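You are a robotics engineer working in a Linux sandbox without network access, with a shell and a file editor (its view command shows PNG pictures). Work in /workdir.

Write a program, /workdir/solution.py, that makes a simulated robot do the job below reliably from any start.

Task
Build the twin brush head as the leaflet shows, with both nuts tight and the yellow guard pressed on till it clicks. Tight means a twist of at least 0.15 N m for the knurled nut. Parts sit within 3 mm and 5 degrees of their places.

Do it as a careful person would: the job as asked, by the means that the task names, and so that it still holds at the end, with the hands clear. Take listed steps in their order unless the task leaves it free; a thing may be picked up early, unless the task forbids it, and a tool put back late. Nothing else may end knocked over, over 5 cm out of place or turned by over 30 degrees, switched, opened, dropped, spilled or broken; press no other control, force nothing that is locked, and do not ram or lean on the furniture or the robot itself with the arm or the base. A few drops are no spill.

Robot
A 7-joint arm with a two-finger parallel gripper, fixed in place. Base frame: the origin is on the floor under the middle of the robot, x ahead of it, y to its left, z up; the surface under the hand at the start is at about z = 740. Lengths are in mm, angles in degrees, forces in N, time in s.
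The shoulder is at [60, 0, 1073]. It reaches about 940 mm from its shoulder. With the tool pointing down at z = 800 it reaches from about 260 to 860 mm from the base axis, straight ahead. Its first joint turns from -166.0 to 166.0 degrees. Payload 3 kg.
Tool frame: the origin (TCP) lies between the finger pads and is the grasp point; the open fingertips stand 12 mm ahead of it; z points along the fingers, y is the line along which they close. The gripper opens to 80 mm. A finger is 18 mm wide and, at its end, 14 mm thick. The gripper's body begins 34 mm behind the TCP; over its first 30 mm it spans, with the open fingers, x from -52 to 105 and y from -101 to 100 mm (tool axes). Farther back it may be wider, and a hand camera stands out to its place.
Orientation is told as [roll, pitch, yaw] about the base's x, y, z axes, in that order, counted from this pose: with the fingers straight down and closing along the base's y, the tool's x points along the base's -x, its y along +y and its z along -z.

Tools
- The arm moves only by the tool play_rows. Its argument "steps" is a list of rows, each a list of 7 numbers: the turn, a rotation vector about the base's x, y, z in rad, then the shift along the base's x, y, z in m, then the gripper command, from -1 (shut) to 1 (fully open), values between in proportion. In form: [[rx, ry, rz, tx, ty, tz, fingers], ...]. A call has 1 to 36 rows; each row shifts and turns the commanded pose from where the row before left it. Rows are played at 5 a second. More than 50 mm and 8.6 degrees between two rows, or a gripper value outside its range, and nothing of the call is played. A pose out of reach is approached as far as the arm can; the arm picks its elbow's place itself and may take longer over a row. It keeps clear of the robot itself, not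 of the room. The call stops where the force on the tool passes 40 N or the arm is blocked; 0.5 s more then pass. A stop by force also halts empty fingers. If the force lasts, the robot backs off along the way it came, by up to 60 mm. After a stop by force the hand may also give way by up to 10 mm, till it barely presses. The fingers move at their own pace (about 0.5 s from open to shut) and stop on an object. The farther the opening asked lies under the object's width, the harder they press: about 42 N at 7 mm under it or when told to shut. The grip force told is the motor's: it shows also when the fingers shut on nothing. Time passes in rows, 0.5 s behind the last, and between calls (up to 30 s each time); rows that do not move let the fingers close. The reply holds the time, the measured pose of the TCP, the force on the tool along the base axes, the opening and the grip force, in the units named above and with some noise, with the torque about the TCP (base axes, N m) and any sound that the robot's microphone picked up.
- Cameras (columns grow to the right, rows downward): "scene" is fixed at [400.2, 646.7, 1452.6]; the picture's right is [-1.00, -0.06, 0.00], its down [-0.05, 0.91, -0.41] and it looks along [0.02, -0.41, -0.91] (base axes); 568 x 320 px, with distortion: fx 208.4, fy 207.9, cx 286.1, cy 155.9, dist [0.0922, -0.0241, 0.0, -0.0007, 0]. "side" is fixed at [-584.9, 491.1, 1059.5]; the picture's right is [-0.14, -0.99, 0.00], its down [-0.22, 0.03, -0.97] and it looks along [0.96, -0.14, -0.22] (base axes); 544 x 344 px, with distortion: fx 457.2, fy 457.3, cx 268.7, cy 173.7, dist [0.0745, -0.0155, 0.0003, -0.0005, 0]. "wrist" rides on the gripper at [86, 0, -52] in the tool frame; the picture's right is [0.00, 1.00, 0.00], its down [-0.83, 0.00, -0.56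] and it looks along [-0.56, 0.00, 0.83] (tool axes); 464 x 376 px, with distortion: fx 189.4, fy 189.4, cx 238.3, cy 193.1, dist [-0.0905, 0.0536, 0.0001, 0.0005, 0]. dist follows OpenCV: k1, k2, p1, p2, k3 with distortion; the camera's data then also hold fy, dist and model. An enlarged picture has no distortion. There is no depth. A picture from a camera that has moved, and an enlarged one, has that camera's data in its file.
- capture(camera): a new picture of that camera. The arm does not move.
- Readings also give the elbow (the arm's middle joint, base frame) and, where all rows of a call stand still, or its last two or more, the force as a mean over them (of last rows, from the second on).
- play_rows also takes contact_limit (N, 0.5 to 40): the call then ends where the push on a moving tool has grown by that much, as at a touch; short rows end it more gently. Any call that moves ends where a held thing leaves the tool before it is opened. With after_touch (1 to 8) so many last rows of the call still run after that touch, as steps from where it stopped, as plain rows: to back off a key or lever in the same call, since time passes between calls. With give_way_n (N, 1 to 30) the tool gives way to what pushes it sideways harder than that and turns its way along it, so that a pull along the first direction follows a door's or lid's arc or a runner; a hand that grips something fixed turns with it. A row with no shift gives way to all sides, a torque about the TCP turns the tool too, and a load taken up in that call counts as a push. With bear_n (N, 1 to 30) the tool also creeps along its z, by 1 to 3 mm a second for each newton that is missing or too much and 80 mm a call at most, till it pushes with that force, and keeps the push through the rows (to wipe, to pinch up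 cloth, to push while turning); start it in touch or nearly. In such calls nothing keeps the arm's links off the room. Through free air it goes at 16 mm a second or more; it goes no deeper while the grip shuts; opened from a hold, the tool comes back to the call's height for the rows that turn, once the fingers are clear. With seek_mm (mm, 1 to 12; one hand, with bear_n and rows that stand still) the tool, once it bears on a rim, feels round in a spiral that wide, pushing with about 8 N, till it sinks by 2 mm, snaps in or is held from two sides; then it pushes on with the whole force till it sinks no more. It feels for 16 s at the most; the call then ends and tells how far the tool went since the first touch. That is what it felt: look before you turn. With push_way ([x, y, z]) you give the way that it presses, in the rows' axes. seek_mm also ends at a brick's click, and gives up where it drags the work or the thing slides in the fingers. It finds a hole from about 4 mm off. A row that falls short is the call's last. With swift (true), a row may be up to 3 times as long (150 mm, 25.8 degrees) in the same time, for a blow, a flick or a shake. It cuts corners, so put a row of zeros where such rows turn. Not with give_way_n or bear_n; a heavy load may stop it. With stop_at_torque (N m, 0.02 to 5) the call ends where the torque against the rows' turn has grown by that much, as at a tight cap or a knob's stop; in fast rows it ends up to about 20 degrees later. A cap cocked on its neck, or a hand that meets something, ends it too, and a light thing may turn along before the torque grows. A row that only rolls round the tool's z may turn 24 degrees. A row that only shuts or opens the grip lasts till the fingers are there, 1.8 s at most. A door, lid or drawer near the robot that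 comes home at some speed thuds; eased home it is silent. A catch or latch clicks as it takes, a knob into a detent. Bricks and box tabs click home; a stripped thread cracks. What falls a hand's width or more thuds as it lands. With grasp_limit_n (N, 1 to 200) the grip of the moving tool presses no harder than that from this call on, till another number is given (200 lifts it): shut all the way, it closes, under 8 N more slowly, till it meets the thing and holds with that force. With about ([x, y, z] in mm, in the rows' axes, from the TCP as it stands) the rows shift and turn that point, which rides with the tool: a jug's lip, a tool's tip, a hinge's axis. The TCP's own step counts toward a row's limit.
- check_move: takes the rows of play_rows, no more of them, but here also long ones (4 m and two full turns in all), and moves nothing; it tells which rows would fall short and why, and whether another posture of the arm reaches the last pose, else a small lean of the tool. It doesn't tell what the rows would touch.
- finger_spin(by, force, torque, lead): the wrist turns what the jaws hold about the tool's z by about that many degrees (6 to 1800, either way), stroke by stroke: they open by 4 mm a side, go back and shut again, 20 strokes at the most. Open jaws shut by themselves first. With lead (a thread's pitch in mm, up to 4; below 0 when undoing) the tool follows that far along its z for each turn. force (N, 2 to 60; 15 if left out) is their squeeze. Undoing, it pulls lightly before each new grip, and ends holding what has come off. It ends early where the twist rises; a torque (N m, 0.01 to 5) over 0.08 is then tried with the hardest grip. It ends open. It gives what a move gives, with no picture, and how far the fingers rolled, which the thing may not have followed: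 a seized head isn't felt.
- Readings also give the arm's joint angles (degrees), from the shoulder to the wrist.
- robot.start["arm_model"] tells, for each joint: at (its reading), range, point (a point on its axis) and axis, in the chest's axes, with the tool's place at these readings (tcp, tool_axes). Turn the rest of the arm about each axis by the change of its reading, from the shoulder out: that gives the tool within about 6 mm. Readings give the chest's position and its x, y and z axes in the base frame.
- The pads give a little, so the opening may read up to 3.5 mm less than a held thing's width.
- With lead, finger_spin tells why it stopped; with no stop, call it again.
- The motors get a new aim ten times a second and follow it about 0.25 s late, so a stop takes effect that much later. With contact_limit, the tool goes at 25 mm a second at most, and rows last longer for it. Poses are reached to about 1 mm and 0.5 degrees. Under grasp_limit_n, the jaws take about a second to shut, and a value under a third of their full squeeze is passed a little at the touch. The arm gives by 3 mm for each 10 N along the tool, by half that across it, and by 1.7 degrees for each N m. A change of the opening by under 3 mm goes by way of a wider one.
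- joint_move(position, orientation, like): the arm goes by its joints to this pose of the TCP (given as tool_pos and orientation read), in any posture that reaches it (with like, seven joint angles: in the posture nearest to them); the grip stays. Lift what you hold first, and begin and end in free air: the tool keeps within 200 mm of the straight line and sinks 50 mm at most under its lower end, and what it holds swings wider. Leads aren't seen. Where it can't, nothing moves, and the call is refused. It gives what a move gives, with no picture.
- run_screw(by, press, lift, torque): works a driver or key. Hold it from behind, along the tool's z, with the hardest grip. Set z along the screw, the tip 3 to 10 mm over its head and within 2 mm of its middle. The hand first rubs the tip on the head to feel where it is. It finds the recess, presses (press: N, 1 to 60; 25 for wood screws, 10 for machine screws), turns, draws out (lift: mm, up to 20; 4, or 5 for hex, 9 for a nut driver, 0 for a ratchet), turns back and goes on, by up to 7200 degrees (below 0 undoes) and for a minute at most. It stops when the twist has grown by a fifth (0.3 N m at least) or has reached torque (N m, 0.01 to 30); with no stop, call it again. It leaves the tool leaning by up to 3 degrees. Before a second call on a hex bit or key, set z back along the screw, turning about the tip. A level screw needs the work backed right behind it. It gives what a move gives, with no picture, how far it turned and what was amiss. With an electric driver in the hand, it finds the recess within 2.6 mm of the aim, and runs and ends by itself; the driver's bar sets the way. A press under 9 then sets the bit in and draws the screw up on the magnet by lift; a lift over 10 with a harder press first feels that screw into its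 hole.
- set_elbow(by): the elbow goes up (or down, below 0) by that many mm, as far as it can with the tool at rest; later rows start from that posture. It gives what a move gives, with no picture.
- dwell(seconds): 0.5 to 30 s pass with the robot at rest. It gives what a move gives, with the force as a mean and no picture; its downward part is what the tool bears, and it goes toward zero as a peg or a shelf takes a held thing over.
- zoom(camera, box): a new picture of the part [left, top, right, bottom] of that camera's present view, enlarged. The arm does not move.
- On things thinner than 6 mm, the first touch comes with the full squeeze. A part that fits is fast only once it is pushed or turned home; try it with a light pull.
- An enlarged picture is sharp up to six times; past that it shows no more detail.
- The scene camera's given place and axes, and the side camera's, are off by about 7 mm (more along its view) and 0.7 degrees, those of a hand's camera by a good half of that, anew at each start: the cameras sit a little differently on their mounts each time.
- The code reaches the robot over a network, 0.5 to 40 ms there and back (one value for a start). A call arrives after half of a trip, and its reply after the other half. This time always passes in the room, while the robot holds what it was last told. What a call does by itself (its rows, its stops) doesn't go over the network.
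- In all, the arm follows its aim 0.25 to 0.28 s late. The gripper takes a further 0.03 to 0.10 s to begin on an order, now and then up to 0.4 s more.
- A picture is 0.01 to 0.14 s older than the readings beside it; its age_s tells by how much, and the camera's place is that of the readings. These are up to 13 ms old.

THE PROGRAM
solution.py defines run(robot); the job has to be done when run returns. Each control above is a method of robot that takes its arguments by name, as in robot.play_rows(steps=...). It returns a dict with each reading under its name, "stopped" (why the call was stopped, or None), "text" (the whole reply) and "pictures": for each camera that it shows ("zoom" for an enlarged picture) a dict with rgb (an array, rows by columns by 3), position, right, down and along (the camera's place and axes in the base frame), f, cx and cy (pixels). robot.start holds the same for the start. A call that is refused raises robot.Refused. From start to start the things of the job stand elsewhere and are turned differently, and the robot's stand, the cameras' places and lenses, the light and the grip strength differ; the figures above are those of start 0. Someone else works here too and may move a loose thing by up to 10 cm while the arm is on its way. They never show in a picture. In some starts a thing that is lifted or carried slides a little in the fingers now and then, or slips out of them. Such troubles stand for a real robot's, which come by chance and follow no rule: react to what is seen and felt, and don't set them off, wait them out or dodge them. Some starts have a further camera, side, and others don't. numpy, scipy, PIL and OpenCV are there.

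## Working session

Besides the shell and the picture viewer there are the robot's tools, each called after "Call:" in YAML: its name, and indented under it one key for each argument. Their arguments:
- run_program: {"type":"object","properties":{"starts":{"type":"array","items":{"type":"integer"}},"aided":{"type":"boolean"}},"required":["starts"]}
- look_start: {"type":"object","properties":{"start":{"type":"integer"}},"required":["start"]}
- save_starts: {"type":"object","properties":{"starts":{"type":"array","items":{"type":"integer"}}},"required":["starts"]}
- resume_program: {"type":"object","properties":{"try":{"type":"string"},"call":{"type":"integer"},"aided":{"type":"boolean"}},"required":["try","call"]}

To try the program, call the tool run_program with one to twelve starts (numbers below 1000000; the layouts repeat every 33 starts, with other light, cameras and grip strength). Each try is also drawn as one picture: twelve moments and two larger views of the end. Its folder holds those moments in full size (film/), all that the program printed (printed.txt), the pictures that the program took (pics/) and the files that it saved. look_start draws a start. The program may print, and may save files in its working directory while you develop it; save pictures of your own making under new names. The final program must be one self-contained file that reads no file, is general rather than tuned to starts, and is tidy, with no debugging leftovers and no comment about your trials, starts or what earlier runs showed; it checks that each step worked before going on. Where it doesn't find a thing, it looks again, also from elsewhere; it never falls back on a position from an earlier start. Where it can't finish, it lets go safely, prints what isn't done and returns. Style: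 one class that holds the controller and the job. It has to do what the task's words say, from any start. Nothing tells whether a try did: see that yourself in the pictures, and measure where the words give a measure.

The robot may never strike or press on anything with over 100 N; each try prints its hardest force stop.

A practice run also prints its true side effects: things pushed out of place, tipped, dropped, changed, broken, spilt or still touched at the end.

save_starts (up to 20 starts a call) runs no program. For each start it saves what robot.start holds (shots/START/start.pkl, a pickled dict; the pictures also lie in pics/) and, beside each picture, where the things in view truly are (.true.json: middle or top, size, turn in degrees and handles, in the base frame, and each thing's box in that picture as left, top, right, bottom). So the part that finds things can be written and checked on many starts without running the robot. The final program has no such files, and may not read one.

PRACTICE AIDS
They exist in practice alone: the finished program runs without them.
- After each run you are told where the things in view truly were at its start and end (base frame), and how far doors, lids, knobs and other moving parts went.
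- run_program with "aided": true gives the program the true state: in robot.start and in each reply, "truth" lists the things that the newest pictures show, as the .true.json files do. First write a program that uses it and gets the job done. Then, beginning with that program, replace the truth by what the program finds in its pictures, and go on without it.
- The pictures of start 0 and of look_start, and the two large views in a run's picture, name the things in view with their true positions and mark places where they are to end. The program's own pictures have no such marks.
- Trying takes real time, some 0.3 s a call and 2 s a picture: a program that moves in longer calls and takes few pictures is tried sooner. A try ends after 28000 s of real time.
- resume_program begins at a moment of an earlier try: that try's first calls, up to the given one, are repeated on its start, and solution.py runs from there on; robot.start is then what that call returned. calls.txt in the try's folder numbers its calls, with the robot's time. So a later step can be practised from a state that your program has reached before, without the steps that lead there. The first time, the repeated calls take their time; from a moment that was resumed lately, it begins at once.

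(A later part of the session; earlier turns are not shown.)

View /workdir/tmp/v.png

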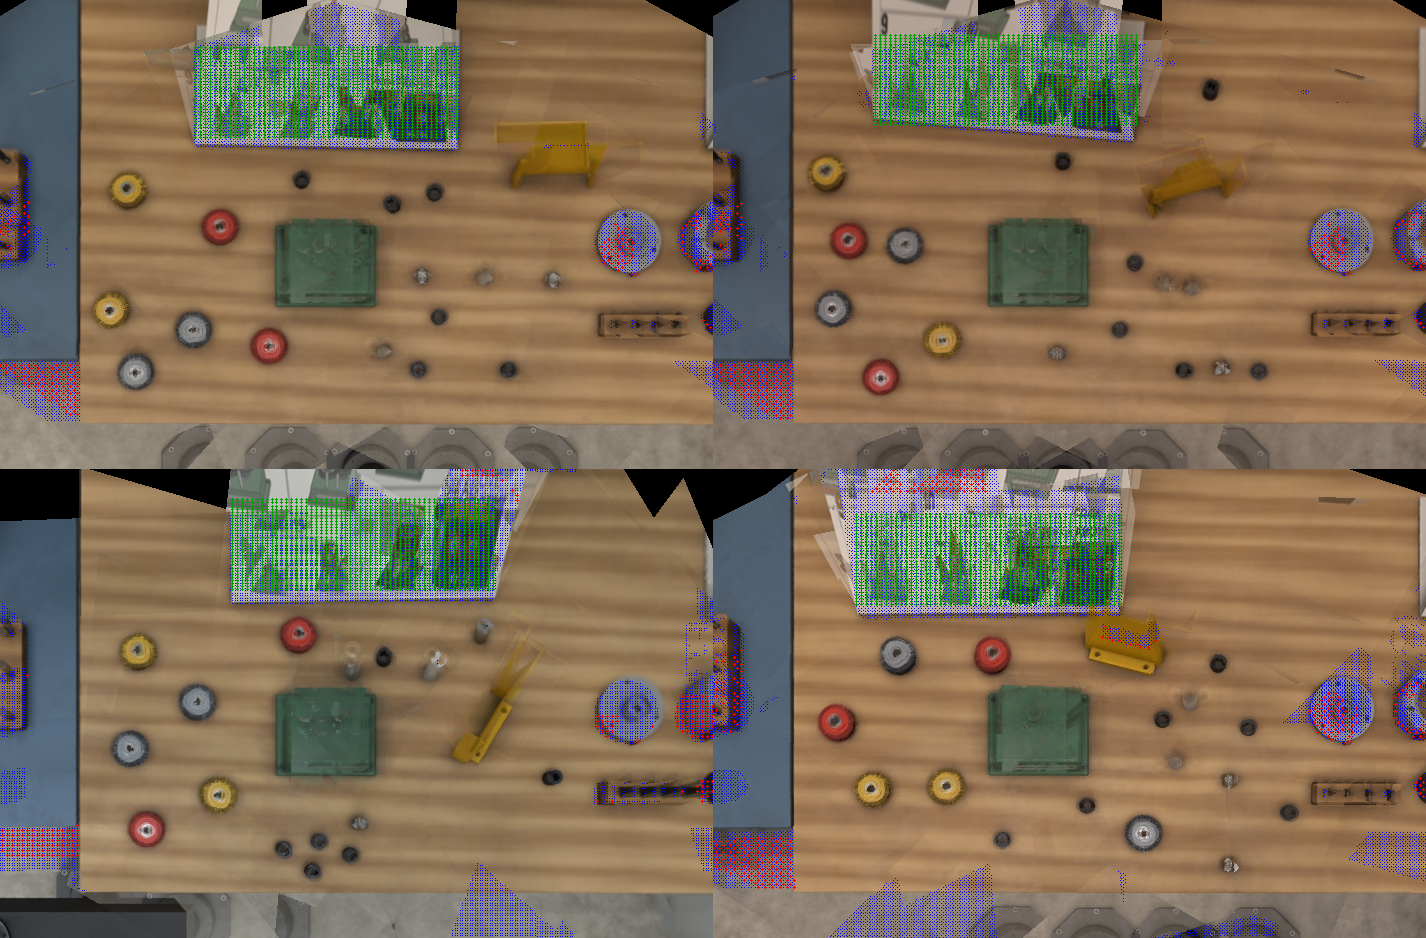

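```bash
cd /workdir; ls; wc -l src/*.py; cat mk.sh; cat src/a_head.py src/b_edges.py
```

```text
__pycache__
mk.sh
pics
runs
shots
solution.py
src
start0
tmp
  400 src/a_head.py
   28 src/b_edges.py
   59 src/c_cal.py
   73 src/d_parts.py
  105 src/dev.py
  154 src/e_survey.py
   71 src/f_solid.py
  170 src/g_stray.py
  140 src/h_pick.py
  208 src/i_rescue.py
  157 src/j_fit.py
 1565 total
cd /workdir; cat src/[a-y]_*.py src/dev.py $1 > solution.py; python3 -m py_compile solution.py
"""Builds the twin brush head: wheels and collars on two hex spindles, two nuts, two rollers, the guard.

Lengths are in mm and angles in degrees. The 'kit frame' lies on the bench between the two spindles,
with x to the right and y to the rear as the leaflet shows the housing.
"""
from contextlib import suppress
from types import SimpleNamespace

import cv2
import numpy as np
from scipy.ndimage import gaussian_filter, gaussian_filter1d
from scipy.optimize import least_squares
from scipy.spatial import cKDTree
from scipy.spatial.distance import cdist
from scipy.spatial.transform import Rotation

# The robot.
SHOULDER = np.array([60.0, 0.0, 1073.0])
FINGERS_DOWN = np.diag([-1.0, 1.0, -1.0])
UPPER_ARM, FOREARM, FOREARM_KINK = 326.6, 392.8, 12.1
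WRIST_BACK, WRIST_ASIDE = 207.0, 88.0      # the wrist's centre, from the TCP
WRIST_NEAR, WRIST_FAR = 235.0, 708.0       # its easy distances from the shoulder
SWING_LIMIT = 40.0                         # of the third joint
YAW_RANGE = (-100.0, 195.0)                # the tool's yaw, from the bearing of the TCP
# The hand as boxes that reach back along the tool's z: from x, to x, from |y|, to |y|, front face.
FINGER = np.array([[-9, 9, 0, 14, 12], [-10.5, 10.5, 0, 25, -10]], float)
HAND = np.array([[-25, 25, 0, 104, -31], [-34, 34, 0, 104, -52], [-55, 0, 0, 22, -45], [0, 108, 0, 43, -39],
                 [-60, 60, 0, 60, -100]], float)
ARM = np.array([[0, 0, 62], [0, 85, 50], [90, 0, 58], [90, 75, 42], [200, 0, 62]], float)   # balls: back, left, radius
OPEN_FIELD = (0.18, 0.0, 0.84, 0.66)       # what the hand's camera sees past the fingers, in shares of its picture
BENCH_Z = 740.0
CARRY_Z = 160.0                            # the lowest point of hand or load, over the bench, on the way
CELL = 2.0                                 # of the maps in which parts are sought
SURE = 0.45                                # the score from which a part counts as found

# The housing, in the kit frame.
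BLOCKS = (((-67, -65, 0), (67, 57, 39.6)), ((-80, -67, 0), (80, 59, 6)))
DECK_Z, WASHER_Z, HEX_Z, STUD_Z = 39.6, 42.7, 125.0, 139.3
WASHER_RADIUS, STUD_TOP_RADIUS = 10.85, 3.05
SPINDLES = np.array([[-24.5, 0.0], [24.5, 0.0]])
ROLLER_PINS, ROLLER_PIN_Z = np.array([[-17.0, -52.0], [17.0, -52.0]]), 76.0
GUARD_PINS, GUARD_PIN_Z = np.array([[-40.0, 47.5], [40.0, 47.5]]), 56.0

# The guard, from the bench between its two holes, with y toward its flange.
FLANGE_Z, FLANGE_HALF = 8.0, (52.0, 9.0)
PLATE_Y, PLATE_HALF, PLATE_Z, WING_Y = -10.5, 60.3, 95.4, -36.0
GUARD_GRIP_X = -8.0                        # here a finger has room beside the top wheel

# The loose parts: the height and radius of the face that is measured, the bore (of a hex bore: half the width across
# flats), the width between the jaws, the TCP's height over the part's foot when held, the profile (radius, height).
WHEEL = SimpleNamespace(height=14.0, face=11.23, bore=6.44, hexagon=True, width=57.0, hold=15.5,
                        profile=((6.9, 0), (11.2, 0), (28, 2), (28, 12), (11.2, 14), (6.9, 14)))
PARTS = {
    "guard": SimpleNamespace(height=8.0, face=54.0, bore=4.4, hexagon=False, width=3.0, hold=95.0),
    "steel wheel": WHEEL, "brass wheel": WHEEL, "red wheel": WHEEL,
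    "roller": SimpleNamespace(height=40.0, face=11.0, bore=4.4, hexagon=False, width=22.0, hold=39.0,
                              chamfers=(0.5, 0.5), profile=((4.7, 0), (11, 0), (11, 40), (4.7, 40))),
    "nut": SimpleNamespace(height=21.0, face=12.0, bore=4.27, hexagon=False, width=24.0, hold=20.0, chamfers=(0.5, 0.27),
                           profile=((4.5, 0), (10.5, 0), (10.5, 6.2), (12, 6.2), (12, 21), (4.5, 21))),
    "collar": SimpleNamespace(height=14.0, face=11.94, bore=6.44, hexagon=True, width=24.0, hold=15.5,
                              profile=((6.9, 0), (12, 0), (12, 14), (6.9, 14))),
}

# The leaflet leans back behind the housing. It gives the layers on the (left, right) spindle, from the bottom up.
LEAFLET_LEDGE, LEAFLET_SLOPE, LEAFLET_TOP = 18.0, 1.6, 230.0
LAYERS = [("steel wheel", "collar"), ("collar", "steel wheel"), ("brass wheel", "collar"),
          ("collar", "brass wheel"), ("red wheel", "collar"), ("collar", "red wheel")]
STACK_Z = WASHER_Z + WHEEL.height * len(LAYERS)
THREAD_PITCH, NUT_TORQUE, TIGHT = 1.25, 0.3, 0.17


class BrushHeadBuilder:
    def __init__(self, robot):
        self.robot = robot
        self.reading = robot.start
        self.grip = 1.0
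        self.bench_z = BENCH_Z
        self.lens = robot.start["pictures"]["wrist"]
        axes = self.camera_axes(self.lens)
        self.mount = (self.axes.T @ (self.lens["position"] - self.pos), self.axes.T @ axes)
        self.mount_error = np.zeros(6)
        self.cast = None
        self.kit = None
        self.stock = []
        self.fitted = []
        self.chance = np.random.default_rng(0)
        self.clutter = None
        self.leaflet = np.zeros((0, 3))
        self.litter = np.zeros((0, 3))
        self.room = np.zeros((0, 3))
        self.awkward = []
        self.tried = []
        self.misses = 0
        self.upset = False
        self.sounds = ""
        self.held = None

    # ------------------------------------------------------------------ geometry

    @staticmethod
    def turn(axis, degrees):
        return Rotation.from_euler(axis, degrees, degrees=True).as_matrix()

    @staticmethod
    def heading(degrees):
        a = np.radians(degrees)
        return np.stack([np.cos(a), np.sin(a), np.zeros_like(a)], -1)

    @staticmethod
    def unit(vectors):
        return vectors / np.maximum(np.linalg.norm(vectors, axis=-1, keepdims=True), 1e-9)

    @staticmethod
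    def bearing(point):
        return float(np.degrees(np.arctan2(point[1] - SHOULDER[1], point[0] - SHOULDER[0])))

    @staticmethod
    def radius(point):
        return float(np.hypot(point[0] - SHOULDER[0], point[1] - SHOULDER[1]))

    @staticmethod
    def yaw_of(axes):
        return float(np.degrees(np.arctan2(axes[1, 0], axes[0, 0])))

    @staticmethod
    def nearest_yaw(yaw, wanted, period=360.0):
        return float(wanted + (yaw - wanted + period / 2) % period - period / 2)

    def ring(self, radius, z=0.0, centre=(0.0, 0.0), count=24):
        return np.array([*centre, z]) + radius * self.heading(np.arange(count) * 360.0 / count)

    def placed(self, pose, points):
        """Points of a thing that stands on the bench at pose (x, y, yaw), in the base frame."""
        return np.asarray(points, float) @ self.turn("z", pose[2]).T + [pose[0], pose[1], self.bench_z]

    def in_kit(self, points):
        return (np.asarray(points, float) - self.placed(self.kit, [0, 0, 0])) @ self.turn("z", self.kit[2])

    # ------------------------------------------------------------------ motion

    @property
    def pos(self):
        return np.array(self.reading["tool_pos"], float)

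    @property
    def axes(self):
        return self.turn("xyz", self.reading["orientation"]) @ FINGERS_DOWN

    @property
    def yaw(self):
        """The tool's yaw, counted on past half a turn as the wrist is wound."""
        joints = self.reading["joint angles"]
        return self.nearest_yaw(self.reading["orientation"][2], joints[0] + joints[2] - joints[6])

    def attitude(self, yaw, pitch=0.0):
        """The tool's axes; a pitch above 0 lifts the side of the camera."""
        return self.turn("z", yaw) @ self.turn("y", pitch) @ FINGERS_DOWN

    def lean_needed(self, point):
        """The least outward lean of the fingers (inward below 0) with which the arm reaches a point."""
        leans = np.array(sorted(range(-40, 41), key=abs), float)
        s, c = np.sin(np.radians(leans)), np.cos(np.radians(leans))
        span = np.hypot(self.radius(point) - WRIST_BACK * s - WRIST_ASIDE * c,
                        point[2] + WRIST_BACK * c - WRIST_ASIDE * s - SHOULDER[2])
        return leans[np.argmin(np.maximum(0, np.maximum(WRIST_NEAR - span, span - WRIST_FAR)))]

    def leaning(self, point, yaw):
        """The tool's axes at a yaw, leaning no more than the reach to the point demands."""
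        sideways = self.heading(self.bearing(point) - 90)
        return Rotation.from_rotvec(np.radians(self.lean_needed(point)) * sideways).as_matrix() @ self.attitude(yaw)

    def play(self, rows, **options):
        for first in range(0, len(rows), 36):
            steps = [[float(v) for v in row] for row in rows[first:first + 36]]
            self.reading = self.robot.play_rows(steps=steps, **options)
            self.sounds += str(self.reading.get("heard", ""))
            if self.reading["stopped"]:
                break
        return not self.reading["stopped"]

    def follow(self, poses, step=45.0, rest=0, **options):
        """Moves the tool through (point, axes) pairs; False if it was stopped or fell short."""
        rows, here, axes = [], self.pos, self.axes
        for point, goal in poses:
            shift = np.asarray(point, float) - here
            twist = Rotation.from_matrix(goal @ axes.T).as_rotvec()
            count = int(max(np.linalg.norm(shift) / step, np.degrees(np.linalg.norm(twist)) / 8.4)) + 1
            rows += [[*(twist / count), *(shift / count / 1000), self.grip]] * count
            here, axes = np.asarray(point, float), goal
        return self.play(rows + [[0, 0, 0, 0, 0, 0, self.grip]] * rest, **options) and np.linalg.norm(self.pos - here) < 8

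    def shift(self, by, **options):
        return self.follow([(self.pos + by, self.axes)], **options)

    def safe_height(self):
        """The height of the TCP at which hand and load pass over the housing."""
        return self.bench_z + CARRY_Z + (self.held.depth if self.held else 15)

    def rise(self, extra=0.0, rest=0):
        for step in (45, 20, 10, 5):
            height = self.safe_height() + extra - self.pos[2]
            if height < 6 or self.shift([0, 0, height], step=step, rest=rest) or not self.reading["stopped"]:
                return
        raise RuntimeError(f"the hand could not be lifted: {self.reading['stopped']}")

    def travel(self, point, yaw, pitch=None, rest=0):
        """Goes to a point in free air, round the robot's own axis and above the housing."""
        self.rise()
        first = np.array([self.radius(self.pos), self.bearing(self.pos), self.pos[2], self.yaw])
        last = np.array([self.radius(point), self.bearing(point), point[2], yaw])
        way = np.abs(last - first)
        length = np.linalg.norm([way[0], np.radians(way[1]) * max(first[0], last[0]), way[2]])
        count = int(max(length / 44, way[3] / 8)) + 1
        poses = []
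        for share in np.linspace(0, 1, count + 1)[1:-1]:
            r, bearing, z, turned = first + share * (last - first)
            via = np.array([*(SHOULDER + r * self.heading(bearing))[:2], z])
            poses.append((via, self.leaning(via, turned)))
        poses.append((point, self.leaning(point, yaw) if pitch is None else self.attitude(yaw, pitch)))
        self.follow(poses, rest=rest)
        if self.held and not self.gripping():
            return
        if self.reading["stopped"]:
            raise RuntimeError(f"the arm was stopped on its way: {self.reading['stopped']}")
        if abs(self.reading["joint angles"][2]) > SWING_LIMIT:
            self.square_up(rest)

    def square_up(self, rest):
        """Brings the elbow back into the plane through the tool; the tool dips as it does, so it goes up first."""
        point, axes = self.pos, self.axes
        self.rise(50)
        _, lift, swing, elbow, _, bend, roll = self.reading["joint angles"]
        like = [self.bearing(point), float(lift * np.cos(np.radians(swing))), 0, elbow, 0, bend, roll]
        with suppress(self.robot.Refused):
            self.reading = self.robot.joint_move(position=self.pos.tolist(), orientation=list(self.reading["orientation"]), like=like)
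        self.follow([(point, axes)], step=25, rest=rest)

    # ------------------------------------------------------------------ cameras

    @staticmethod
    def camera_axes(picture):
        u, _, vt = np.linalg.svd(np.array([picture["right"], picture["down"], picture["along"]], float).T)
        return u @ vt

    def view_of(self, picture, on_hand=True):
        """A picture with its camera, and its colours as logarithms: a = red / green, b = green / blue."""
        rgb = np.asarray(picture["rgb"], np.float32)
        logs = np.log(cv2.GaussianBlur(rgb, (0, 0), 0.7) + 5)
        a, b, light = logs[..., 0] - logs[..., 1], logs[..., 1] - logs[..., 2], logs.mean(2)
        wood = (a > 0.1) & (a < 0.4) & (b > 0.2) & (b < 0.55) & (light > 3.9)
        cast = self.cast if on_hand else None
        if cast is None:
            cast = (np.median(a[wood]) - 0.19, np.median(b[wood]) - 0.27) if wood.mean() > 0.02 else (0.03, 0.06)
        view = SimpleNamespace(
            rgb=rgb, a=a - cast[0], b=b - cast[1], cast=cast,
            light=light - np.median(light[wood] if wood.mean() > 0.02 else light),
            focal=np.array([picture["f"], picture.get("fy", picture["f"])]),
            middle=np.array([picture["cx"], picture["cy"]]), dist=picture.get("dist"),
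            told=(np.array(picture["position"], float), self.camera_axes(picture)))
        self.correct(view, self.mount_error if on_hand else np.zeros(6))
        return view

    @staticmethod
    def correct(view, error):
        """Sets a view's camera to its told place plus an error of the mount (shift and turn, camera axes)."""
        place, axes = view.told
        view.place = place + axes @ error[:3]
        view.axes = axes @ Rotation.from_rotvec(np.radians(error[3:])).as_matrix()

    @staticmethod
    def project(view, points):
        local = (np.asarray(points, float) - view.place) @ view.axes
        flat = local[..., :2] / np.maximum(local[..., 2:], 1e-3)
        if view.dist is not None:
            k1, k2, p1, p2, k3 = view.dist
            x, y = flat[..., 0], flat[..., 1]
            r = x * x + y * y
            gain = np.where(r < 3, 1 + r * (k1 + r * (k2 + r * k3)), 10)
            flat = np.stack([x * gain + 2 * p1 * x * y + p2 * (r + 2 * x * x),
                             y * gain + 2 * p2 * x * y + p1 * (r + 2 * y * y)], -1)
        return view.middle + view.focal * flat

    def sample(self, view, image, points):
        """An image's values at a 2-D array of points in space; NaN outside the picture."""
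        pixels = np.clip(self.project(view, points), -9, 9999).astype(np.float32)
        return cv2.remap(np.asarray(image, np.float32), pixels[..., 0], pixels[..., 1], cv2.INTER_LINEAR,
                         borderMode=cv2.BORDER_CONSTANT, borderValue=(np.nan,) * 3)

    def grid(self, centre, half, cell, height):
        """Points of a level square over the bench; rows run along y and columns along x."""
        steps = np.arange(-round(half / cell), round(half / cell) + 1) * cell
        x, y = np.meshgrid(centre[0] + steps, centre[1] + steps)
        return np.stack([x, y, np.full_like(x, self.bench_z + height, dtype=float)], -1)

    def enlarged(self, box=OPEN_FIELD):
        """A picture from the hand's camera of a box given as shares of its width and height."""
        box = np.tile(self.lens["rgb"].shape[1::-1], 2) * np.asarray(box, float)
        return self.view_of(self.robot.zoom(camera="wrist", box=box.tolist())["pictures"]["zoom"])

    def look(self, points):
        """A picture from the hand's camera, enlarged on the given points."""
        lens = self.view_of(self.lens)
        lens.told = (self.pos + self.axes @ self.mount[0], self.axes @ self.mount[1])
        self.correct(lens, self.mount_error)
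        shares = np.clip(self.project(lens, points) / lens.rgb.shape[1::-1], 0, 1)
        half = np.maximum(np.ptp(shares, axis=0) / 2, 1 / 12)
        middle = np.clip((shares.min(0) + shares.max(0)) / 2, half, 1 - half)
        return self.enlarged([*(middle - half), *(middle + half)])

    @staticmethod
    def ramp(values, low, high):
        return np.clip((values - low) / (high - low), 0, 1)

    def green(self, view):
        return self.ramp(view.a, -0.05, -0.14) * self.ramp(view.b, -0.02, 0.06)

    def grey(self, view):
        return self.ramp(np.hypot(view.a + 0.02, view.b + 0.04), 0.24, 0.14)

    def red(self, view):
        return self.ramp(view.a, 0.4, 0.55) * self.ramp(view.b, 0.4, 0.25)

    def yellow(self, view):
        return self.ramp(view.b, 0.38, 0.52) * self.ramp(view.a, 0.55, 0.42)

    def deep_yellow(self, view):
        return self.yellow(view) * self.ramp(view.b, 0.9, 1.15)

    def bare(self, view):
        """Where a picture shows the wooden bench or the blue table beside it."""
        wood = self.ramp(np.hypot(view.a - 0.19, (view.b - 0.27) / 1.5), 0.11, 0.06)
        blue = self.ramp(np.hypot(view.a + 0.2, view.b + 0.18), 0.11, 0.06)
        return np.maximum(wood, blue) * self.ramp(view.light, -0.9, -0.65)

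    def seen(self, views, colour, points):
        """What each view shows of a colour at a 2-D array of points, masked where they are out of sight."""
        return np.ma.masked_invalid([self.sample(view, colour(view), points) for view in views])

    def match(self, views, probes, centre, reach, cell, yaws):
        """The pose (x, y, yaw) at which probes (colour, points, weight) score best, and that score."""
        span = max(np.linalg.norm(points[:, :2], axis=1).max() for _, points, _ in probes)
        inner, margin = round(reach / cell), int(span / cell) + 2
        size, layers = 2 * inner + 1, []
        for colour, points, weight in probes:
            for z in np.unique(points[:, 2]):
                layer = self.seen(views, colour, self.grid(centre, (inner + margin) * cell, cell, z)).mean(0).filled(0)
                layers.append((layer * weight / len(points), points[points[:, 2] == z]))
        best = (None, -np.inf)
        for yaw in yaws:
            score, turn = np.zeros((size, size), np.float32), self.turn("z", yaw)
            for layer, points in layers:
                for column, row, _ in np.rint(points @ turn.T / cell).astype(int) + margin:
                    score += layer[row:row + size, column:column + size]
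            row, column = np.unravel_index(score.argmax(), score.shape)
            if score.max() > best[1]:
                best = (np.array([centre[0] + (column - inner) * cell, centre[1] + (row - inner) * cell, yaw]),
                        float(score.max()))
        return best

    # ------------------------------------------------------------------ the housing

    def green_patches(self, view):
        """Middles of green patches within reach that are about as large as the housing, likeliest first."""
        points = self.grid((400, 0), 850, 5, 35)
        mask = (self.sample(view, self.green(view), points) > 0.5).astype(np.uint8)
        _, labels, stats, _ = cv2.connectedComponentsWithStats(cv2.morphologyEx(mask, cv2.MORPH_CLOSE, np.ones((5, 5))))
        patches = [(abs(np.log(area * 25 / 18000)), points[labels == label].mean(0))
                   for label, area in enumerate(stats[:, 4]) if label and 4000 < area * 25 < 45000]
        return [middle for _, middle in sorted(patches, key=lambda patch: patch[0])
                if 300 < self.radius(middle) < 820 and abs(self.bearing(middle)) < 110]

    def housing_pose(self, view, near):
        deck = np.array([[x, y, DECK_Z] for x in range(-62, 63, 31) for y in (-60, -30, 25, 53)], float)
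        around = np.array([[x, y, 10] for x in range(-60, 61, 30) for y in (-80, 74)]
                          + [[x, y, 10] for x in (-88, 88) for y in range(-50, 51, 25)], float)
        washers = np.vstack([self.ring(9, WASHER_Z, xy, 12) for xy in SPINDLES])
        tips = np.array([[*xy, ROLLER_PIN_Z] for xy in ROLLER_PINS] + [[*xy, GUARD_PIN_Z] for xy in GUARD_PINS]
                        + [[*xy, STUD_Z] for xy in SPINDLES])
        probes = [(self.green, deck, 1.0), (self.green, around, -0.7), (self.grey, washers, 1.0), (self.grey, tips, 0.7)]
        pose, _ = self.match([view], probes, near, 70, 2, np.arange(0, 360, 3))
        return self.match([view], probes, pose, 4, 0.5, pose[2] + np.arange(-4, 4.1, 0.5))

    def find_housing(self):
        def views():
            for name, picture in self.robot.start["pictures"].items():
                yield self.view_of(picture, name == "wrist")
            for bearing in (0, 50, -50):
                self.travel([*(SHOULDER + 450 * self.heading(bearing))[:2], self.bench_z + 320], bearing)
                yield self.enlarged((0, 0, 1, 1))

        for view in views():
            for near in self.green_patches(view):
                bearing = self.bearing(near)
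                self.travel([*(near - 10 * self.heading(bearing))[:2], self.bench_z + 260], bearing, rest=1)
                close = self.look(self.ring(150, near[2], near[:2]))
                pose, score = self.housing_pose(close, near)
                if score > 1.5:
                    self.kit, self.cast = pose, close.cast
                    return
        raise RuntimeError("the green housing was not found")

    def edges(self, view, image, points, normals, tangents, reach, falling=True):
        """Finds the edge in an image near each point of an outline, within reach to either side of it.

        Gives a function of the points' assumed places that tells their distances from those edges, in mm,
        and the edges' strengths. With 'falling', only a drop along the normal counts as an edge.
        """
        pixels = self.project(view, points)
        across = (self.project(view, points + 0.1 * tangents) - pixels) @ [[0, 1], [-1, 0]]
        across *= (np.sign(np.sum(across * (self.project(view, points + 0.1 * normals) - pixels), 1))
                   / np.linalg.norm(across, axis=1))[:, None]
        pixel_size = (points - view.place) @ view.axes[:, 2] / view.focal[0]
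        span = max(reach / np.median(pixel_size), 1.5)
        blur = max(1.0, span / 12)
        steps = np.arange(-span - 3 * blur, span + 3 * blur, blur / 2)
        lines = (pixels[:, None] + steps[:, None] * across[:, None]).astype(np.float32)
        profile = cv2.remap(np.asarray(image, np.float32), lines[..., 0], lines[..., 1], cv2.INTER_LINEAR,
                            borderMode=cv2.BORDER_CONSTANT, borderValue=(np.nan,) * 3)
        slope = 5 * gaussian_filter1d(profile, 2, axis=1, order=1, mode="nearest")
        slope = np.nan_to_num(-slope if falling else np.linalg.norm(np.atleast_3d(slope), axis=2))
        peak = np.argmax(slope * np.where(np.abs(steps) < span, 1 - 0.5 * (steps / span) ** 2, 0), 1)
        peak, rows = np.clip(peak, 2, len(steps) - 3), np.arange(len(points))
        peak += np.argmax([slope[rows, peak + k] for k in (-1, 0, 1)], 0) - 1
        before, top, after = (slope[rows, peak + k] for k in (-1, 0, 1))
        shift = steps[peak] + blur / 4 * (before - after) / np.minimum(before - 2 * top + after, -1e-9)
        strength = np.where((top >= before) & (top >= after), np.maximum(top, 0), 0)
        shift = np.where(strength > 0, shift, 0)
        return (lambda places: (np.sum((self.project(view, places) - pixels) * across, 1) - shift) * pixel_size), strength
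```

```bash
cd /workdir; cat src/c_cal.py src/d_parts.py
```

```text
    def clear_of_spindles(self, view, points):
        """Which points the camera sees past the bare spindles."""
        sight = view.place - points
        sight = (sight * ((self.bench_z + STUD_Z - points[:, 2]) / sight[:, 2])[:, None])[:, :2]
        clear = np.ones(len(points), bool)
        for xy in SPINDLES:
            offset = self.placed(self.kit, [*xy, 0])[:2] - points[:, :2]
            share = np.clip(np.sum(offset * sight, 1) / np.maximum(np.sum(sight ** 2, 1), 1e-6), 0, 1)
            clear &= np.linalg.norm(share[:, None] * sight - offset, axis=1) > 8.5
        return clear

    def fit_housing(self, views):
        """Fits the housing's pose, the bench's height and the camera's mount to the washers and stud tops."""
        def adopt(x):
            self.kit, self.bench_z, self.mount_error = x[:3], x[3], x[4:]
            for view in views:
                self.correct(view, self.mount_error)

        def misfit(x):
            adopt(x)
            return np.concatenate([gap(self.placed(self.kit, points))[good] for gap, points, good in found]
                                  + [[(x[3] - BENCH_Z) * 0.3], x[4:7] * 0.02, x[7:] * 0.2])

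        spokes = np.vstack([self.ring(1, count=36)] * 2)
        washers = np.vstack([self.ring(WASHER_RADIUS, WASHER_Z, xy, 36) for xy in SPINDLES])
        studs = np.vstack([self.ring(STUD_TOP_RADIUS, STUD_Z, xy, 36) for xy in SPINDLES])
        x = np.r_[self.kit, self.bench_z, self.mount_error]
        for reach in (7, 4, 2, 1.5, 1, 0.7):
            found, normals = [], spokes @ self.turn("z", self.kit[2]).T
            tangents = np.cross([0, 0, 1], normals)
            for view in views:
                points = self.placed(self.kit, washers)
                gap, strength = self.edges(view, view.rgb[..., 0] / 150, points, normals, tangents, reach)
                found.append((gap, washers, (strength > 0.05) & self.clear_of_spindles(view, points)))
                if reach <= 2:
                    colours = np.dstack([2 * view.a, 2 * view.b, view.light])
                    gap, strength = self.edges(view, colours, self.placed(self.kit, studs), normals, tangents,
                                               reach, falling=False)
                    found.append((gap, studs, strength > 0.08))
            x = least_squares(misfit, x, loss="cauchy", f_scale=reach / 6, max_nfev=15).x
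        return np.sum(np.abs(misfit(x)) < 0.25) / (len(views) * (len(washers) + len(studs)))

    def calibrate(self):
        """Looks at the housing from all round, which tells its place and how the camera sits on the hand."""
        for nudge in (0, 20):
            middle = self.placed(self.kit, [0, 0, 0])
            corners = self.placed(self.kit, [[x, y, z] for x in (-42, 42) for y in (-18, 18) for z in (DECK_Z, STUD_Z + 8)])
            views = []
            for turned, pitch, back in ((-75, 0, 0), (-20, -22, 25), (15, 0, -50), (60, 28, -30),
                                        (105, 0, 10), (150, -22, 0), (185, 10, -10)):
                yaw = self.bearing(middle) + turned - nudge
                self.travel(middle - back * self.heading(yaw) + [0, 0, 195], yaw, pitch, rest=5)
                views.append(self.look(corners))
            if self.fit_housing(views) > 0.4:
                return
            self.bench_z, self.mount_error = BENCH_Z, np.zeros(6)
            self.find_housing()
        raise RuntimeError("the housing could not be measured")

    # ------------------------------------------------------------------ measuring a part

    def outline(self, kind, sight=(0.0, 0.0, 1.0)):
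        """Points and normals of the edges of a part's face, as seen from a direction; a hex bore has a flat toward x."""
        part = PARTS[kind]
        spokes = self.ring(1, count=48)
        if kind == "guard":
            x, y = FLANGE_HALF
            holes = [part.bore * spokes[::2] + [pin, 0, 0] for pin in GUARD_PINS[:, 0]]
            rim = ([[along, y, 0] for along in np.linspace(3 - x, x - 3, 32)]
                   + [[end, across, 0] for end in (-x, x) for across in np.linspace(5 - y, y - 2, 8)])
            outward = np.repeat([[0, 1, 0], [-1, 0, 0], [1, 0, 0]], (32, 8, 8), 0)
            return np.vstack([*holes, rim]), np.vstack([spokes[::2], spokes[::2], outward])
        if part.hexagon:
            normals = np.repeat(self.ring(1, count=6), 8, 0)
            bore = part.bore * normals + np.tile(np.linspace(-2.8, 2.8, 8), 6)[:, None] * np.cross([0, 0, 1], normals)
            return np.vstack([part.face * spokes, bore]), np.vstack([spokes, normals])
        slant, (outer, inner) = (spokes @ sight / sight[2])[:, None], part.chamfers
        rim = np.where(np.abs(slant + 0.3) < 0.7, part.face * spokes - [0, 0, outer], (part.face - outer) * spokes)
        bore = np.where(slant < 1, part.bore * spokes - [0, 0, inner], (part.bore + inner) * spokes)
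        return np.vstack([rim, bore]), np.vstack([spokes, spokes])

    def fit_face(self, view, kind, middle, axes, reach, slack):
        """Fits a part's top face to a picture, from a guess of its middle and axes that is good to 'reach'.

        'slack' is how far the height (mm) and the tilts about the guess's x and y (degrees) may be off.
        Gives the middle, the axes and which points of the outline were seen there.
        """
        points, normals = self.outline(kind, (view.place - middle) @ axes)
        logs = np.log(view.rgb + 8)

        cell, span = 0.25, PARTS[kind].face + 1
        plane = self.grid((0, 0), reach + span, cell, -self.bench_z) @ axes.T + middle
        flat = cv2.GaussianBlur(self.sample(view, logs, plane), (0, 0), 1.5)
        down, right = np.nan_to_num(np.gradient(flat, axis=(0, 1)))
        margin, best = round(span / cell), (-1, None)
        size = len(flat) - 2 * margin
        spins = range(-30, 30, 5) if PARTS[kind].hexagon else np.arange(-5, 5.1, 0.5) if kind == "guard" else (0,)
        for spin in spins:
            score, turn = np.zeros((size, size)), self.turn("z", spin)
            for (column, row, _), normal in zip(np.rint(points @ turn.T / cell).astype(int) + margin, normals @ turn.T):
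                window = np.s_[row:row + size, column:column + size]
                score += np.sqrt(np.linalg.norm(right[window] * normal[0] + down[window] * normal[1], axis=2))
            row, column = np.unravel_index(score.argmax(), score.shape)
            if score.max() > best[0]:
                best = (score.max(), np.array([(column - size // 2) * cell, (row - size // 2) * cell, 0, 0, 0, spin]))

        def pose(x):
            return middle + axes @ x[:3], axes @ self.turn("xy", x[3:5]) @ self.turn("z", x[5])

        def misfit(x):
            centre, turned = pose(x)
            gaps = near / 3 * np.arctan(gap(centre + points @ turned.T)[good] / (near / 3))
            return np.r_[gaps, 0.3 * x[2:5] / slack, x[5] * (len(spins) == 1)]

        x = best[1]
        for near in (1.0, 0.7, 0.4, 0.3):
            centre, turned = pose(x)
            outward = normals @ turned.T
            gap, strength = self.edges(view, logs, centre + points @ turned.T, outward,
                                       np.cross(turned[:, 2], outward), near, falling=False)
            good = strength > 0.05
            x = least_squares(misfit, x, max_nfev=20).x
        good[good] = np.abs(misfit(x)[:-4]) < 0.1
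        return *pose(x), good

    def measure(self, kind, middle, axes, reach, slack=(0.3, 0.3, 0.3), share=0.45):
        """Looks closely at a part's face where it is thought to be; None unless a share of its outline is seen."""
        outline = self.outline(kind)[0]
        view = self.look(middle + np.vstack([outline + offset for offset in self.ring(reach + 4, count=8)]) @ axes.T)
        middle, axes, seen = self.fit_face(view, kind, middle, axes, reach, np.array(slack))
        return SimpleNamespace(middle=middle, axes=axes, seen=seen, view=view) if seen.mean() > share else None
```

```bash
cd /workdir; cat src/e_survey.py src/f_solid.py
```

```text
    # ------------------------------------------------------------------ the bench

    def likeness(self, view, kind, points):
        """For each cell of a grid on the bench, how much a view looks as if such a part stood there (0 to 1)."""
        part, grey = PARTS[kind], self.grey(view)
        paint = {"steel wheel": grey * self.ramp(view.light, -0.5, -0.25),
                 "brass wheel": self.yellow(view),
                 "red wheel": self.red(view),
                 "collar": grey * self.ramp(view.light, 0.15, -0.25),
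                 "nut": grey * self.ramp(view.light, -0.4, -0.05),
                 "roller": grey * self.ramp(view.light, 0.0, 0.25)}[kind]
        layers = self.sample(view, np.dstack([paint, grey, view.light, self.bare(view)]), points + [0, 0, part.height])
        paint, grey, light, bare = np.moveaxis(np.nan_to_num(layers), 2, 0)
        away = np.hypot(*self.grid((0, 0), part.width / 2 + 8, CELL, 0)[..., :2].T)

        def band(layer, inner, outer):
            kernel = ((away >= inner) & (away <= outer)).astype(np.float32)
            return cv2.filter2D(np.ascontiguousarray(layer), -1, kernel / kernel.sum())

        face = (part.bore + 1.3, part.face - 0.7)
        alone = band(bare, part.width / 2 + 3, part.width / 2 + 8)
        score = ((self.ramp(alone, 0.35, 0.8) if kind in ("collar", "nut") else self.ramp(alone, 0.1, 0.5))
                 * self.ramp(band(light, *face) - band(light, 0, part.bore - 1), 0.0, 0.3 if kind == "collar" else 0.7))
        if "wheel" in kind:
            return (score * band(paint, 14, 20.5) ** 2 * band(grey, *face)
                    * self.ramp(band(light, 14, 20.5) - band(light, 23.5, 27), 0.0, 0.2))
        return score * band(paint, *face) ** 2 * (1 - 0.3 * band(paint, part.face + 1.5, part.face + 4.5))

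    def look_down_on(self, target):
        """A wide picture of the bench round a point, from as nearly above it as the arm reaches."""
        bearing = self.bearing(target)
        distance = np.clip(self.radius(target) + 55, 420, 700)
        pitch = 16 - np.degrees(np.arctan2(min(self.radius(target), 850) + 68 - distance, 320))
        point = SHOULDER + distance * self.heading(bearing)
        self.travel([point[0], point[1], self.bench_z + 255], bearing, float(np.clip(pitch, -12, 25)), rest=2)
        return self.enlarged()

    def parts_in(self, views, points):
        """The round parts that two or more views agree on, likeliest first."""
        found, parts = [], []
        for kind in list(PARTS)[1:]:
            scores = np.sort([self.likeness(view, kind, points) for view in views], 0)
            score = np.sqrt(np.maximum(scores[-1] * scores[-2], 0))
            peaks = (score > 0.2) & (score == cv2.dilate(score, np.ones((11, 11))))
            found += [SimpleNamespace(kind=kind, pose=np.array([x, y, 0]), score=value)
                      for value, (x, y, _) in zip(score[peaks], points[peaks])]
        for part in sorted(found, key=lambda part: -part.score):
            if all(np.linalg.norm(part.pose - other.pose) > (PARTS[part.kind].width + PARTS[other.kind].width) / 2 - 4
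                   for other in parts):
                parts.append(part)
        return parts

    def guard_points(self):
        """Points on the guard's plate, wings and flange."""
        wall = ([[x, PLATE_Y] for x in np.linspace(-PLATE_HALF, PLATE_HALF, 9)]
                + [[x, y] for x in (-PLATE_HALF, PLATE_HALF) for y in (WING_Y + 12, WING_Y + 1.5)])
        return np.array([[*xy, z] for xy in wall for z in (FLANGE_Z - 2, 50, PLATE_Z - 2)]
                        + [[x, FLANGE_HALF[1] - 1.5, FLANGE_Z - 2] for x in np.linspace(-50, 50, 9)])

    def guard_pose(self, views, near, reach):
        probes = [(self.yellow, self.guard_points(), 1.0)]
        pose, _ = self.match(views, probes, near, reach, 2, np.arange(0, 360, 3))
        return self.match(views, probes, pose, 5, 1, pose[2] + np.arange(-4, 4.1, 1))

    def guard_in(self, views, points):
        points = points[::2, ::2] + [0, 0, 50]
        seen = self.seen(views, self.deep_yellow, points)
        heap = cv2.GaussianBlur(seen.min(0).filled(0) * np.minimum(seen.count(0), 2), (0, 0), 6)
        pose, score = self.guard_pose(views, points[np.unravel_index(heap.argmax(), heap.shape)], 90)
        return [SimpleNamespace(kind="guard", pose=pose, score=max(self.ramp(score, 0.9, 1.0), 0.4))] if score > 0.4 else []

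    def needed(self, kind):
        return sum(place.kind == kind for place in self.places()[len(self.fitted):])

    def missing(self):
        return [kind for kind in PARTS if sum(part.kind == kind for part in self.stock) < self.needed(kind)]

    @staticmethod
    def extent(kind):
        return 70.0 if kind == "guard" else PARTS[kind].width / 2

    def covered(self, points, parts, margin):
        """Which points lie over the housing or over one of some parts."""
        over = np.all(np.abs(self.in_kit(points)[..., :2] - [0, -4]) < np.array([80, 63]) + margin, -1)
        for part in parts:
            plan = cKDTree(self.placed(part.pose, self.body(part.kind))[:, :2])
            over |= np.isfinite(plan.query(points[..., :2], distance_upper_bound=margin + 12 * (part.kind == "guard"))[0])
        return over

    def within_easy_reach(self, xy):
        return abs(self.lean_needed([*xy[:2], self.bench_z + WHEEL.hold])) <= 6

    def leaflet_in(self, points, things):
        """Points on the slope of the leaflet, taken to be the largest thing behind the housing."""
        cells = self.in_kit(points)
        _, labels, stats, _ = cv2.connectedComponentsWithStats((things & (cells[..., 1] > 140)).astype(np.uint8))
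        if stats[1:, 4].max(initial=0) < 500:
            return np.zeros((0, 3))
        cells = cells[labels == 1 + stats[1:, 4].argmax()]
        foot = np.percentile(cells[:, 1], 1)
        left, right = np.percentile(cells[cells[:, 1] < foot + 40, 0], (0.5, 99.5))
        sheet = self.filled((left, 0, 0), (right, 0, LEAFLET_TOP), 8)
        sheet[:, 1] = foot + LEAFLET_LEDGE + sheet[:, 2] / LEAFLET_SLOPE
        return self.placed(self.kit, sheet)

    def survey(self):
        """Looks the bench over and keeps in the stock the parts that stand where they stood.

        Notes what else is on the bench and where there is room. Gives the spots that deserve a closer look.
        """
        nudge = 60 * self.heading(np.array(137.0 * self.misses))[:2] * (self.misses > 0)
        self.upset, origin = False, self.pos
        columns = range(-340, 500, 195)
        spots = [(x, y) for y, way in ((-200, 1), (-45, -1), (110, 1)) for x in columns[::way]]
        views = [self.look_down_on(self.placed(self.kit, [*(nudge + spot), 0])) for spot in spots]
        points = self.grid(self.placed(self.kit, [40, -75, 0]), 620, CELL, 0)
        found = self.guard_in(views, points) + [part for part in self.parts_in(views, points)
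                                                if np.abs(self.in_kit(part.pose)[:2]).max() > 70]
        points, cell = points[::2, ::2], 2 * CELL
        low, high = (self.seen(views, self.bare, points + [0, 0, z]) for z in (11, 50))
        things = (low.max(0).filled(0) < 0.5) | (low.count(0) < 2)
        if self.clutter is None:
            found = [part for kind in PARTS for part in [p for p in found if p.kind == kind][:self.needed(kind)]]
            self.clutter = cv2.dilate((things & ~self.covered(points, found, 10)).astype(np.uint8), np.ones((3, 3))) > 0
            self.leaflet = self.leaflet_in(points, things & ~self.covered(points, found, 10) & (low.count(0) > 1))
            self.stock = [part for part in found if part.score > SURE]
        self.stock = [part for part in found if (part.score > SURE or part.kind != "guard") and any(
            old.kind == part.kind and np.linalg.norm((old.pose - part.pose)[:2]) < 6 for old in self.stock)]

        known = self.covered(points, self.stock, 8)
        depth = self.in_kit(points)[..., 1]
        others = things & ~known & (depth > np.percentile(depth[~things], 1))
        tall = others & (high.max(0).filled(1) < 0.5) & (high.count(0) > 1)
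        tall &= np.isinf(cKDTree(self.leaflet[:, :2]).query(points[..., :2], distance_upper_bound=LEAFLET_LEDGE + 15)[0])
        self.litter = np.vstack([points[others & (low.count(0) > 1)] + [0, 0, 12]]
                                + [points[::2, ::2][tall[::2, ::2]] + [0, 0, z] for z in (40, 70)])
        clear = cv2.distanceTransform((~things | known).astype(np.uint8), cv2.DIST_L2, 5) * cell
        self.room = np.dstack([points[..., :2], clear])[::4, ::4][clear[::4, ::4] > 25]

        doubts = [(part.score, self.placed(part.pose, [0, 0, 0])) for part in found
                  if all(part is not other for other in self.stock)]
        new = cv2.morphologyEx((others & ~self.clutter & (low.count(0) > 1)).astype(np.uint8), cv2.MORPH_OPEN, np.ones((2, 2)))
        _, labels, stats, _ = cv2.connectedComponentsWithStats(new)
        blobs = [(min(area * cell ** 2 / 400, 0.6), points[labels == label].mean(0))
                 for label, area in enumerate(stats[:, 4]) if label]
        unchanged = cKDTree(points[self.clutter][:, :2])
        doubts = [(score, spot) for score, spot in doubts if unchanged.query(spot[:2])[0] > cell] + blobs
        spots = []
        doubts.append((0.35, self.placed(self.kit, [0, 0, 0])))
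        for _, spot in sorted(doubts, key=lambda doubt: np.linalg.norm((doubt[1] - origin)[:2]) / 1000 - doubt[0]):
            if 220 < self.radius(spot) < 900 and all(np.linalg.norm(spot - other) > 25 for other in spots):
                spots.append(spot)
        return spots

    # ------------------------------------------------------------------ what is in the way

    @staticmethod
    def filled(low, high, spacing=5.0):
        """Points that fill a box."""
        steps = [np.linspace(a, b, int(np.ceil((b - a) / spacing)) + 1) for a, b in zip(low, high)]
        return np.stack(np.meshgrid(*steps), -1).reshape(-1, 3)

    def drum(self, radius, bottom, top, centre=(0.0, 0.0)):
        """Points that fill an upright cylinder."""
        return np.vstack([self.ring(r, z, centre, int(1.4 * r) + 3) for r in np.arange(radius, 0, -5.0)
                          for z in np.linspace(bottom, top, int((top - bottom) / 5) + 2)])

    def body(self, kind):
        """Points that fill a part, from its foot."""
        if kind != "guard":
            return self.drum(PARTS[kind].width / 2, 0, PARTS[kind].height)
        x, y = FLANGE_HALF
        return np.vstack([self.filled((-PLATE_HALF, PLATE_Y, 0), (PLATE_HALF, PLATE_Y, PLATE_Z)),
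                          self.filled((-x, -y, 0), (x, y, FLANGE_Z))]
                         + [self.filled((end, WING_Y, 0), (end, PLATE_Y, PLATE_Z)) for end in (-PLATE_HALF, PLATE_HALF)])

    def solids(self):
        """Points that fill the housing, what is fitted to it, the leaflet and the parts of the stock."""
        kit = ([self.filled(*block) for block in BLOCKS]
               + [self.drum(7, DECK_Z, HEX_Z, xy) for xy in SPINDLES] + [self.drum(4, HEX_Z, STUD_Z, xy) for xy in SPINDLES]
               + [self.drum(4, DECK_Z, ROLLER_PIN_Z, xy) for xy in ROLLER_PINS]
               + [self.drum(4, DECK_Z, GUARD_PIN_Z, xy) for xy in GUARD_PINS]
               + [self.body(place.kind) + [*place.xy, place.seat] for place in self.fitted])
        return np.vstack([self.placed(self.kit, np.vstack(kit)), self.leaflet]
                         + [self.placed(part.pose, self.body(part.kind)) for part in self.stock])

    def arm_for(self, point, axes):
        """The middles of the balls that stand for wrist and forearm at a pose of the tool; None if it is out of reach."""
        ahead, hub = axes[:, 2], point - WRIST_BACK * axes[:, 2]
        left = side = self.heading(self.bearing(hub) + 90)
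        for _ in range(3):
            wrist = hub - WRIST_ASIDE * np.cross(ahead, side)
            span, line = np.linalg.norm(wrist - SHOULDER), self.unit(wrist - SHOULDER)
            bend = np.arccos(min((span ** 2 + FOREARM ** 2 - UPPER_ARM ** 2) / (2 * span * FOREARM), 1)) + np.radians(FOREARM_KINK)
            forearm = np.cos(bend) * line + np.sin(bend) * self.unit(line * line[2] - [0, 0, 1])
            normal = np.cross(forearm, ahead)
            side = self.unit(normal * np.sign(normal @ left) + 0.15 * (left - (left @ ahead) * ahead))
        fold = np.degrees(np.arctan2(normal @ side, forearm @ ahead))
        turn = self.nearest_yaw(np.degrees(np.arctan2(-axes[:, 0] @ side, -axes[:, 0] @ np.cross(ahead, side))), 50)
        if (WRIST_NEAR < span < WRIST_FAR + 6 and -22 < fold < 135 and side @ left > 0.35
                and YAW_RANGE[0] - 3 <= turn <= YAW_RANGE[1] + 3):
            return wrist - ARM[:, :1] * forearm + ARM[:, 1:2] * side
        return None

    @staticmethod
    def hand(opening):
        return np.vstack([FINGER + np.array([0, 0, 1, 1, 0]) * opening / 2, HAND])

    def hand_below(self, axes, opening):
        """How far the lowest point of the hand lies under the TCP."""
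        (x, y, z), boxes = -axes[2], self.hand(opening)
        return np.max(np.maximum(boxes[:, 0] * x, boxes[:, 1] * x) + boxes[:, 3] * abs(y) + boxes[:, 4] * z)

    def clearance(self, points, point, axes, opening, arm=None):
        """The least distance from some points to the hand at a pose. That to the arm, known less well, counts a third."""
        x, y, z = ((points - point) @ axes).T[..., None]
        low, high, inner, outer, front = self.hand(opening).T
        gaps = np.maximum([np.maximum(low - x, x - high), np.maximum(inner - np.abs(y), np.abs(y) - outer), z - front], 0)
        least = np.sqrt(np.sum(gaps ** 2, 0).min(initial=1e4))
        return least if arm is None else ((cdist(points, arm) - ARM[:, 2]) / 3).min(initial=least)

    @staticmethod
    def around(points, centre, distance=330.0):
        return points[np.linalg.norm(points[:, :2] - centre[:2], axis=1) < distance]
```

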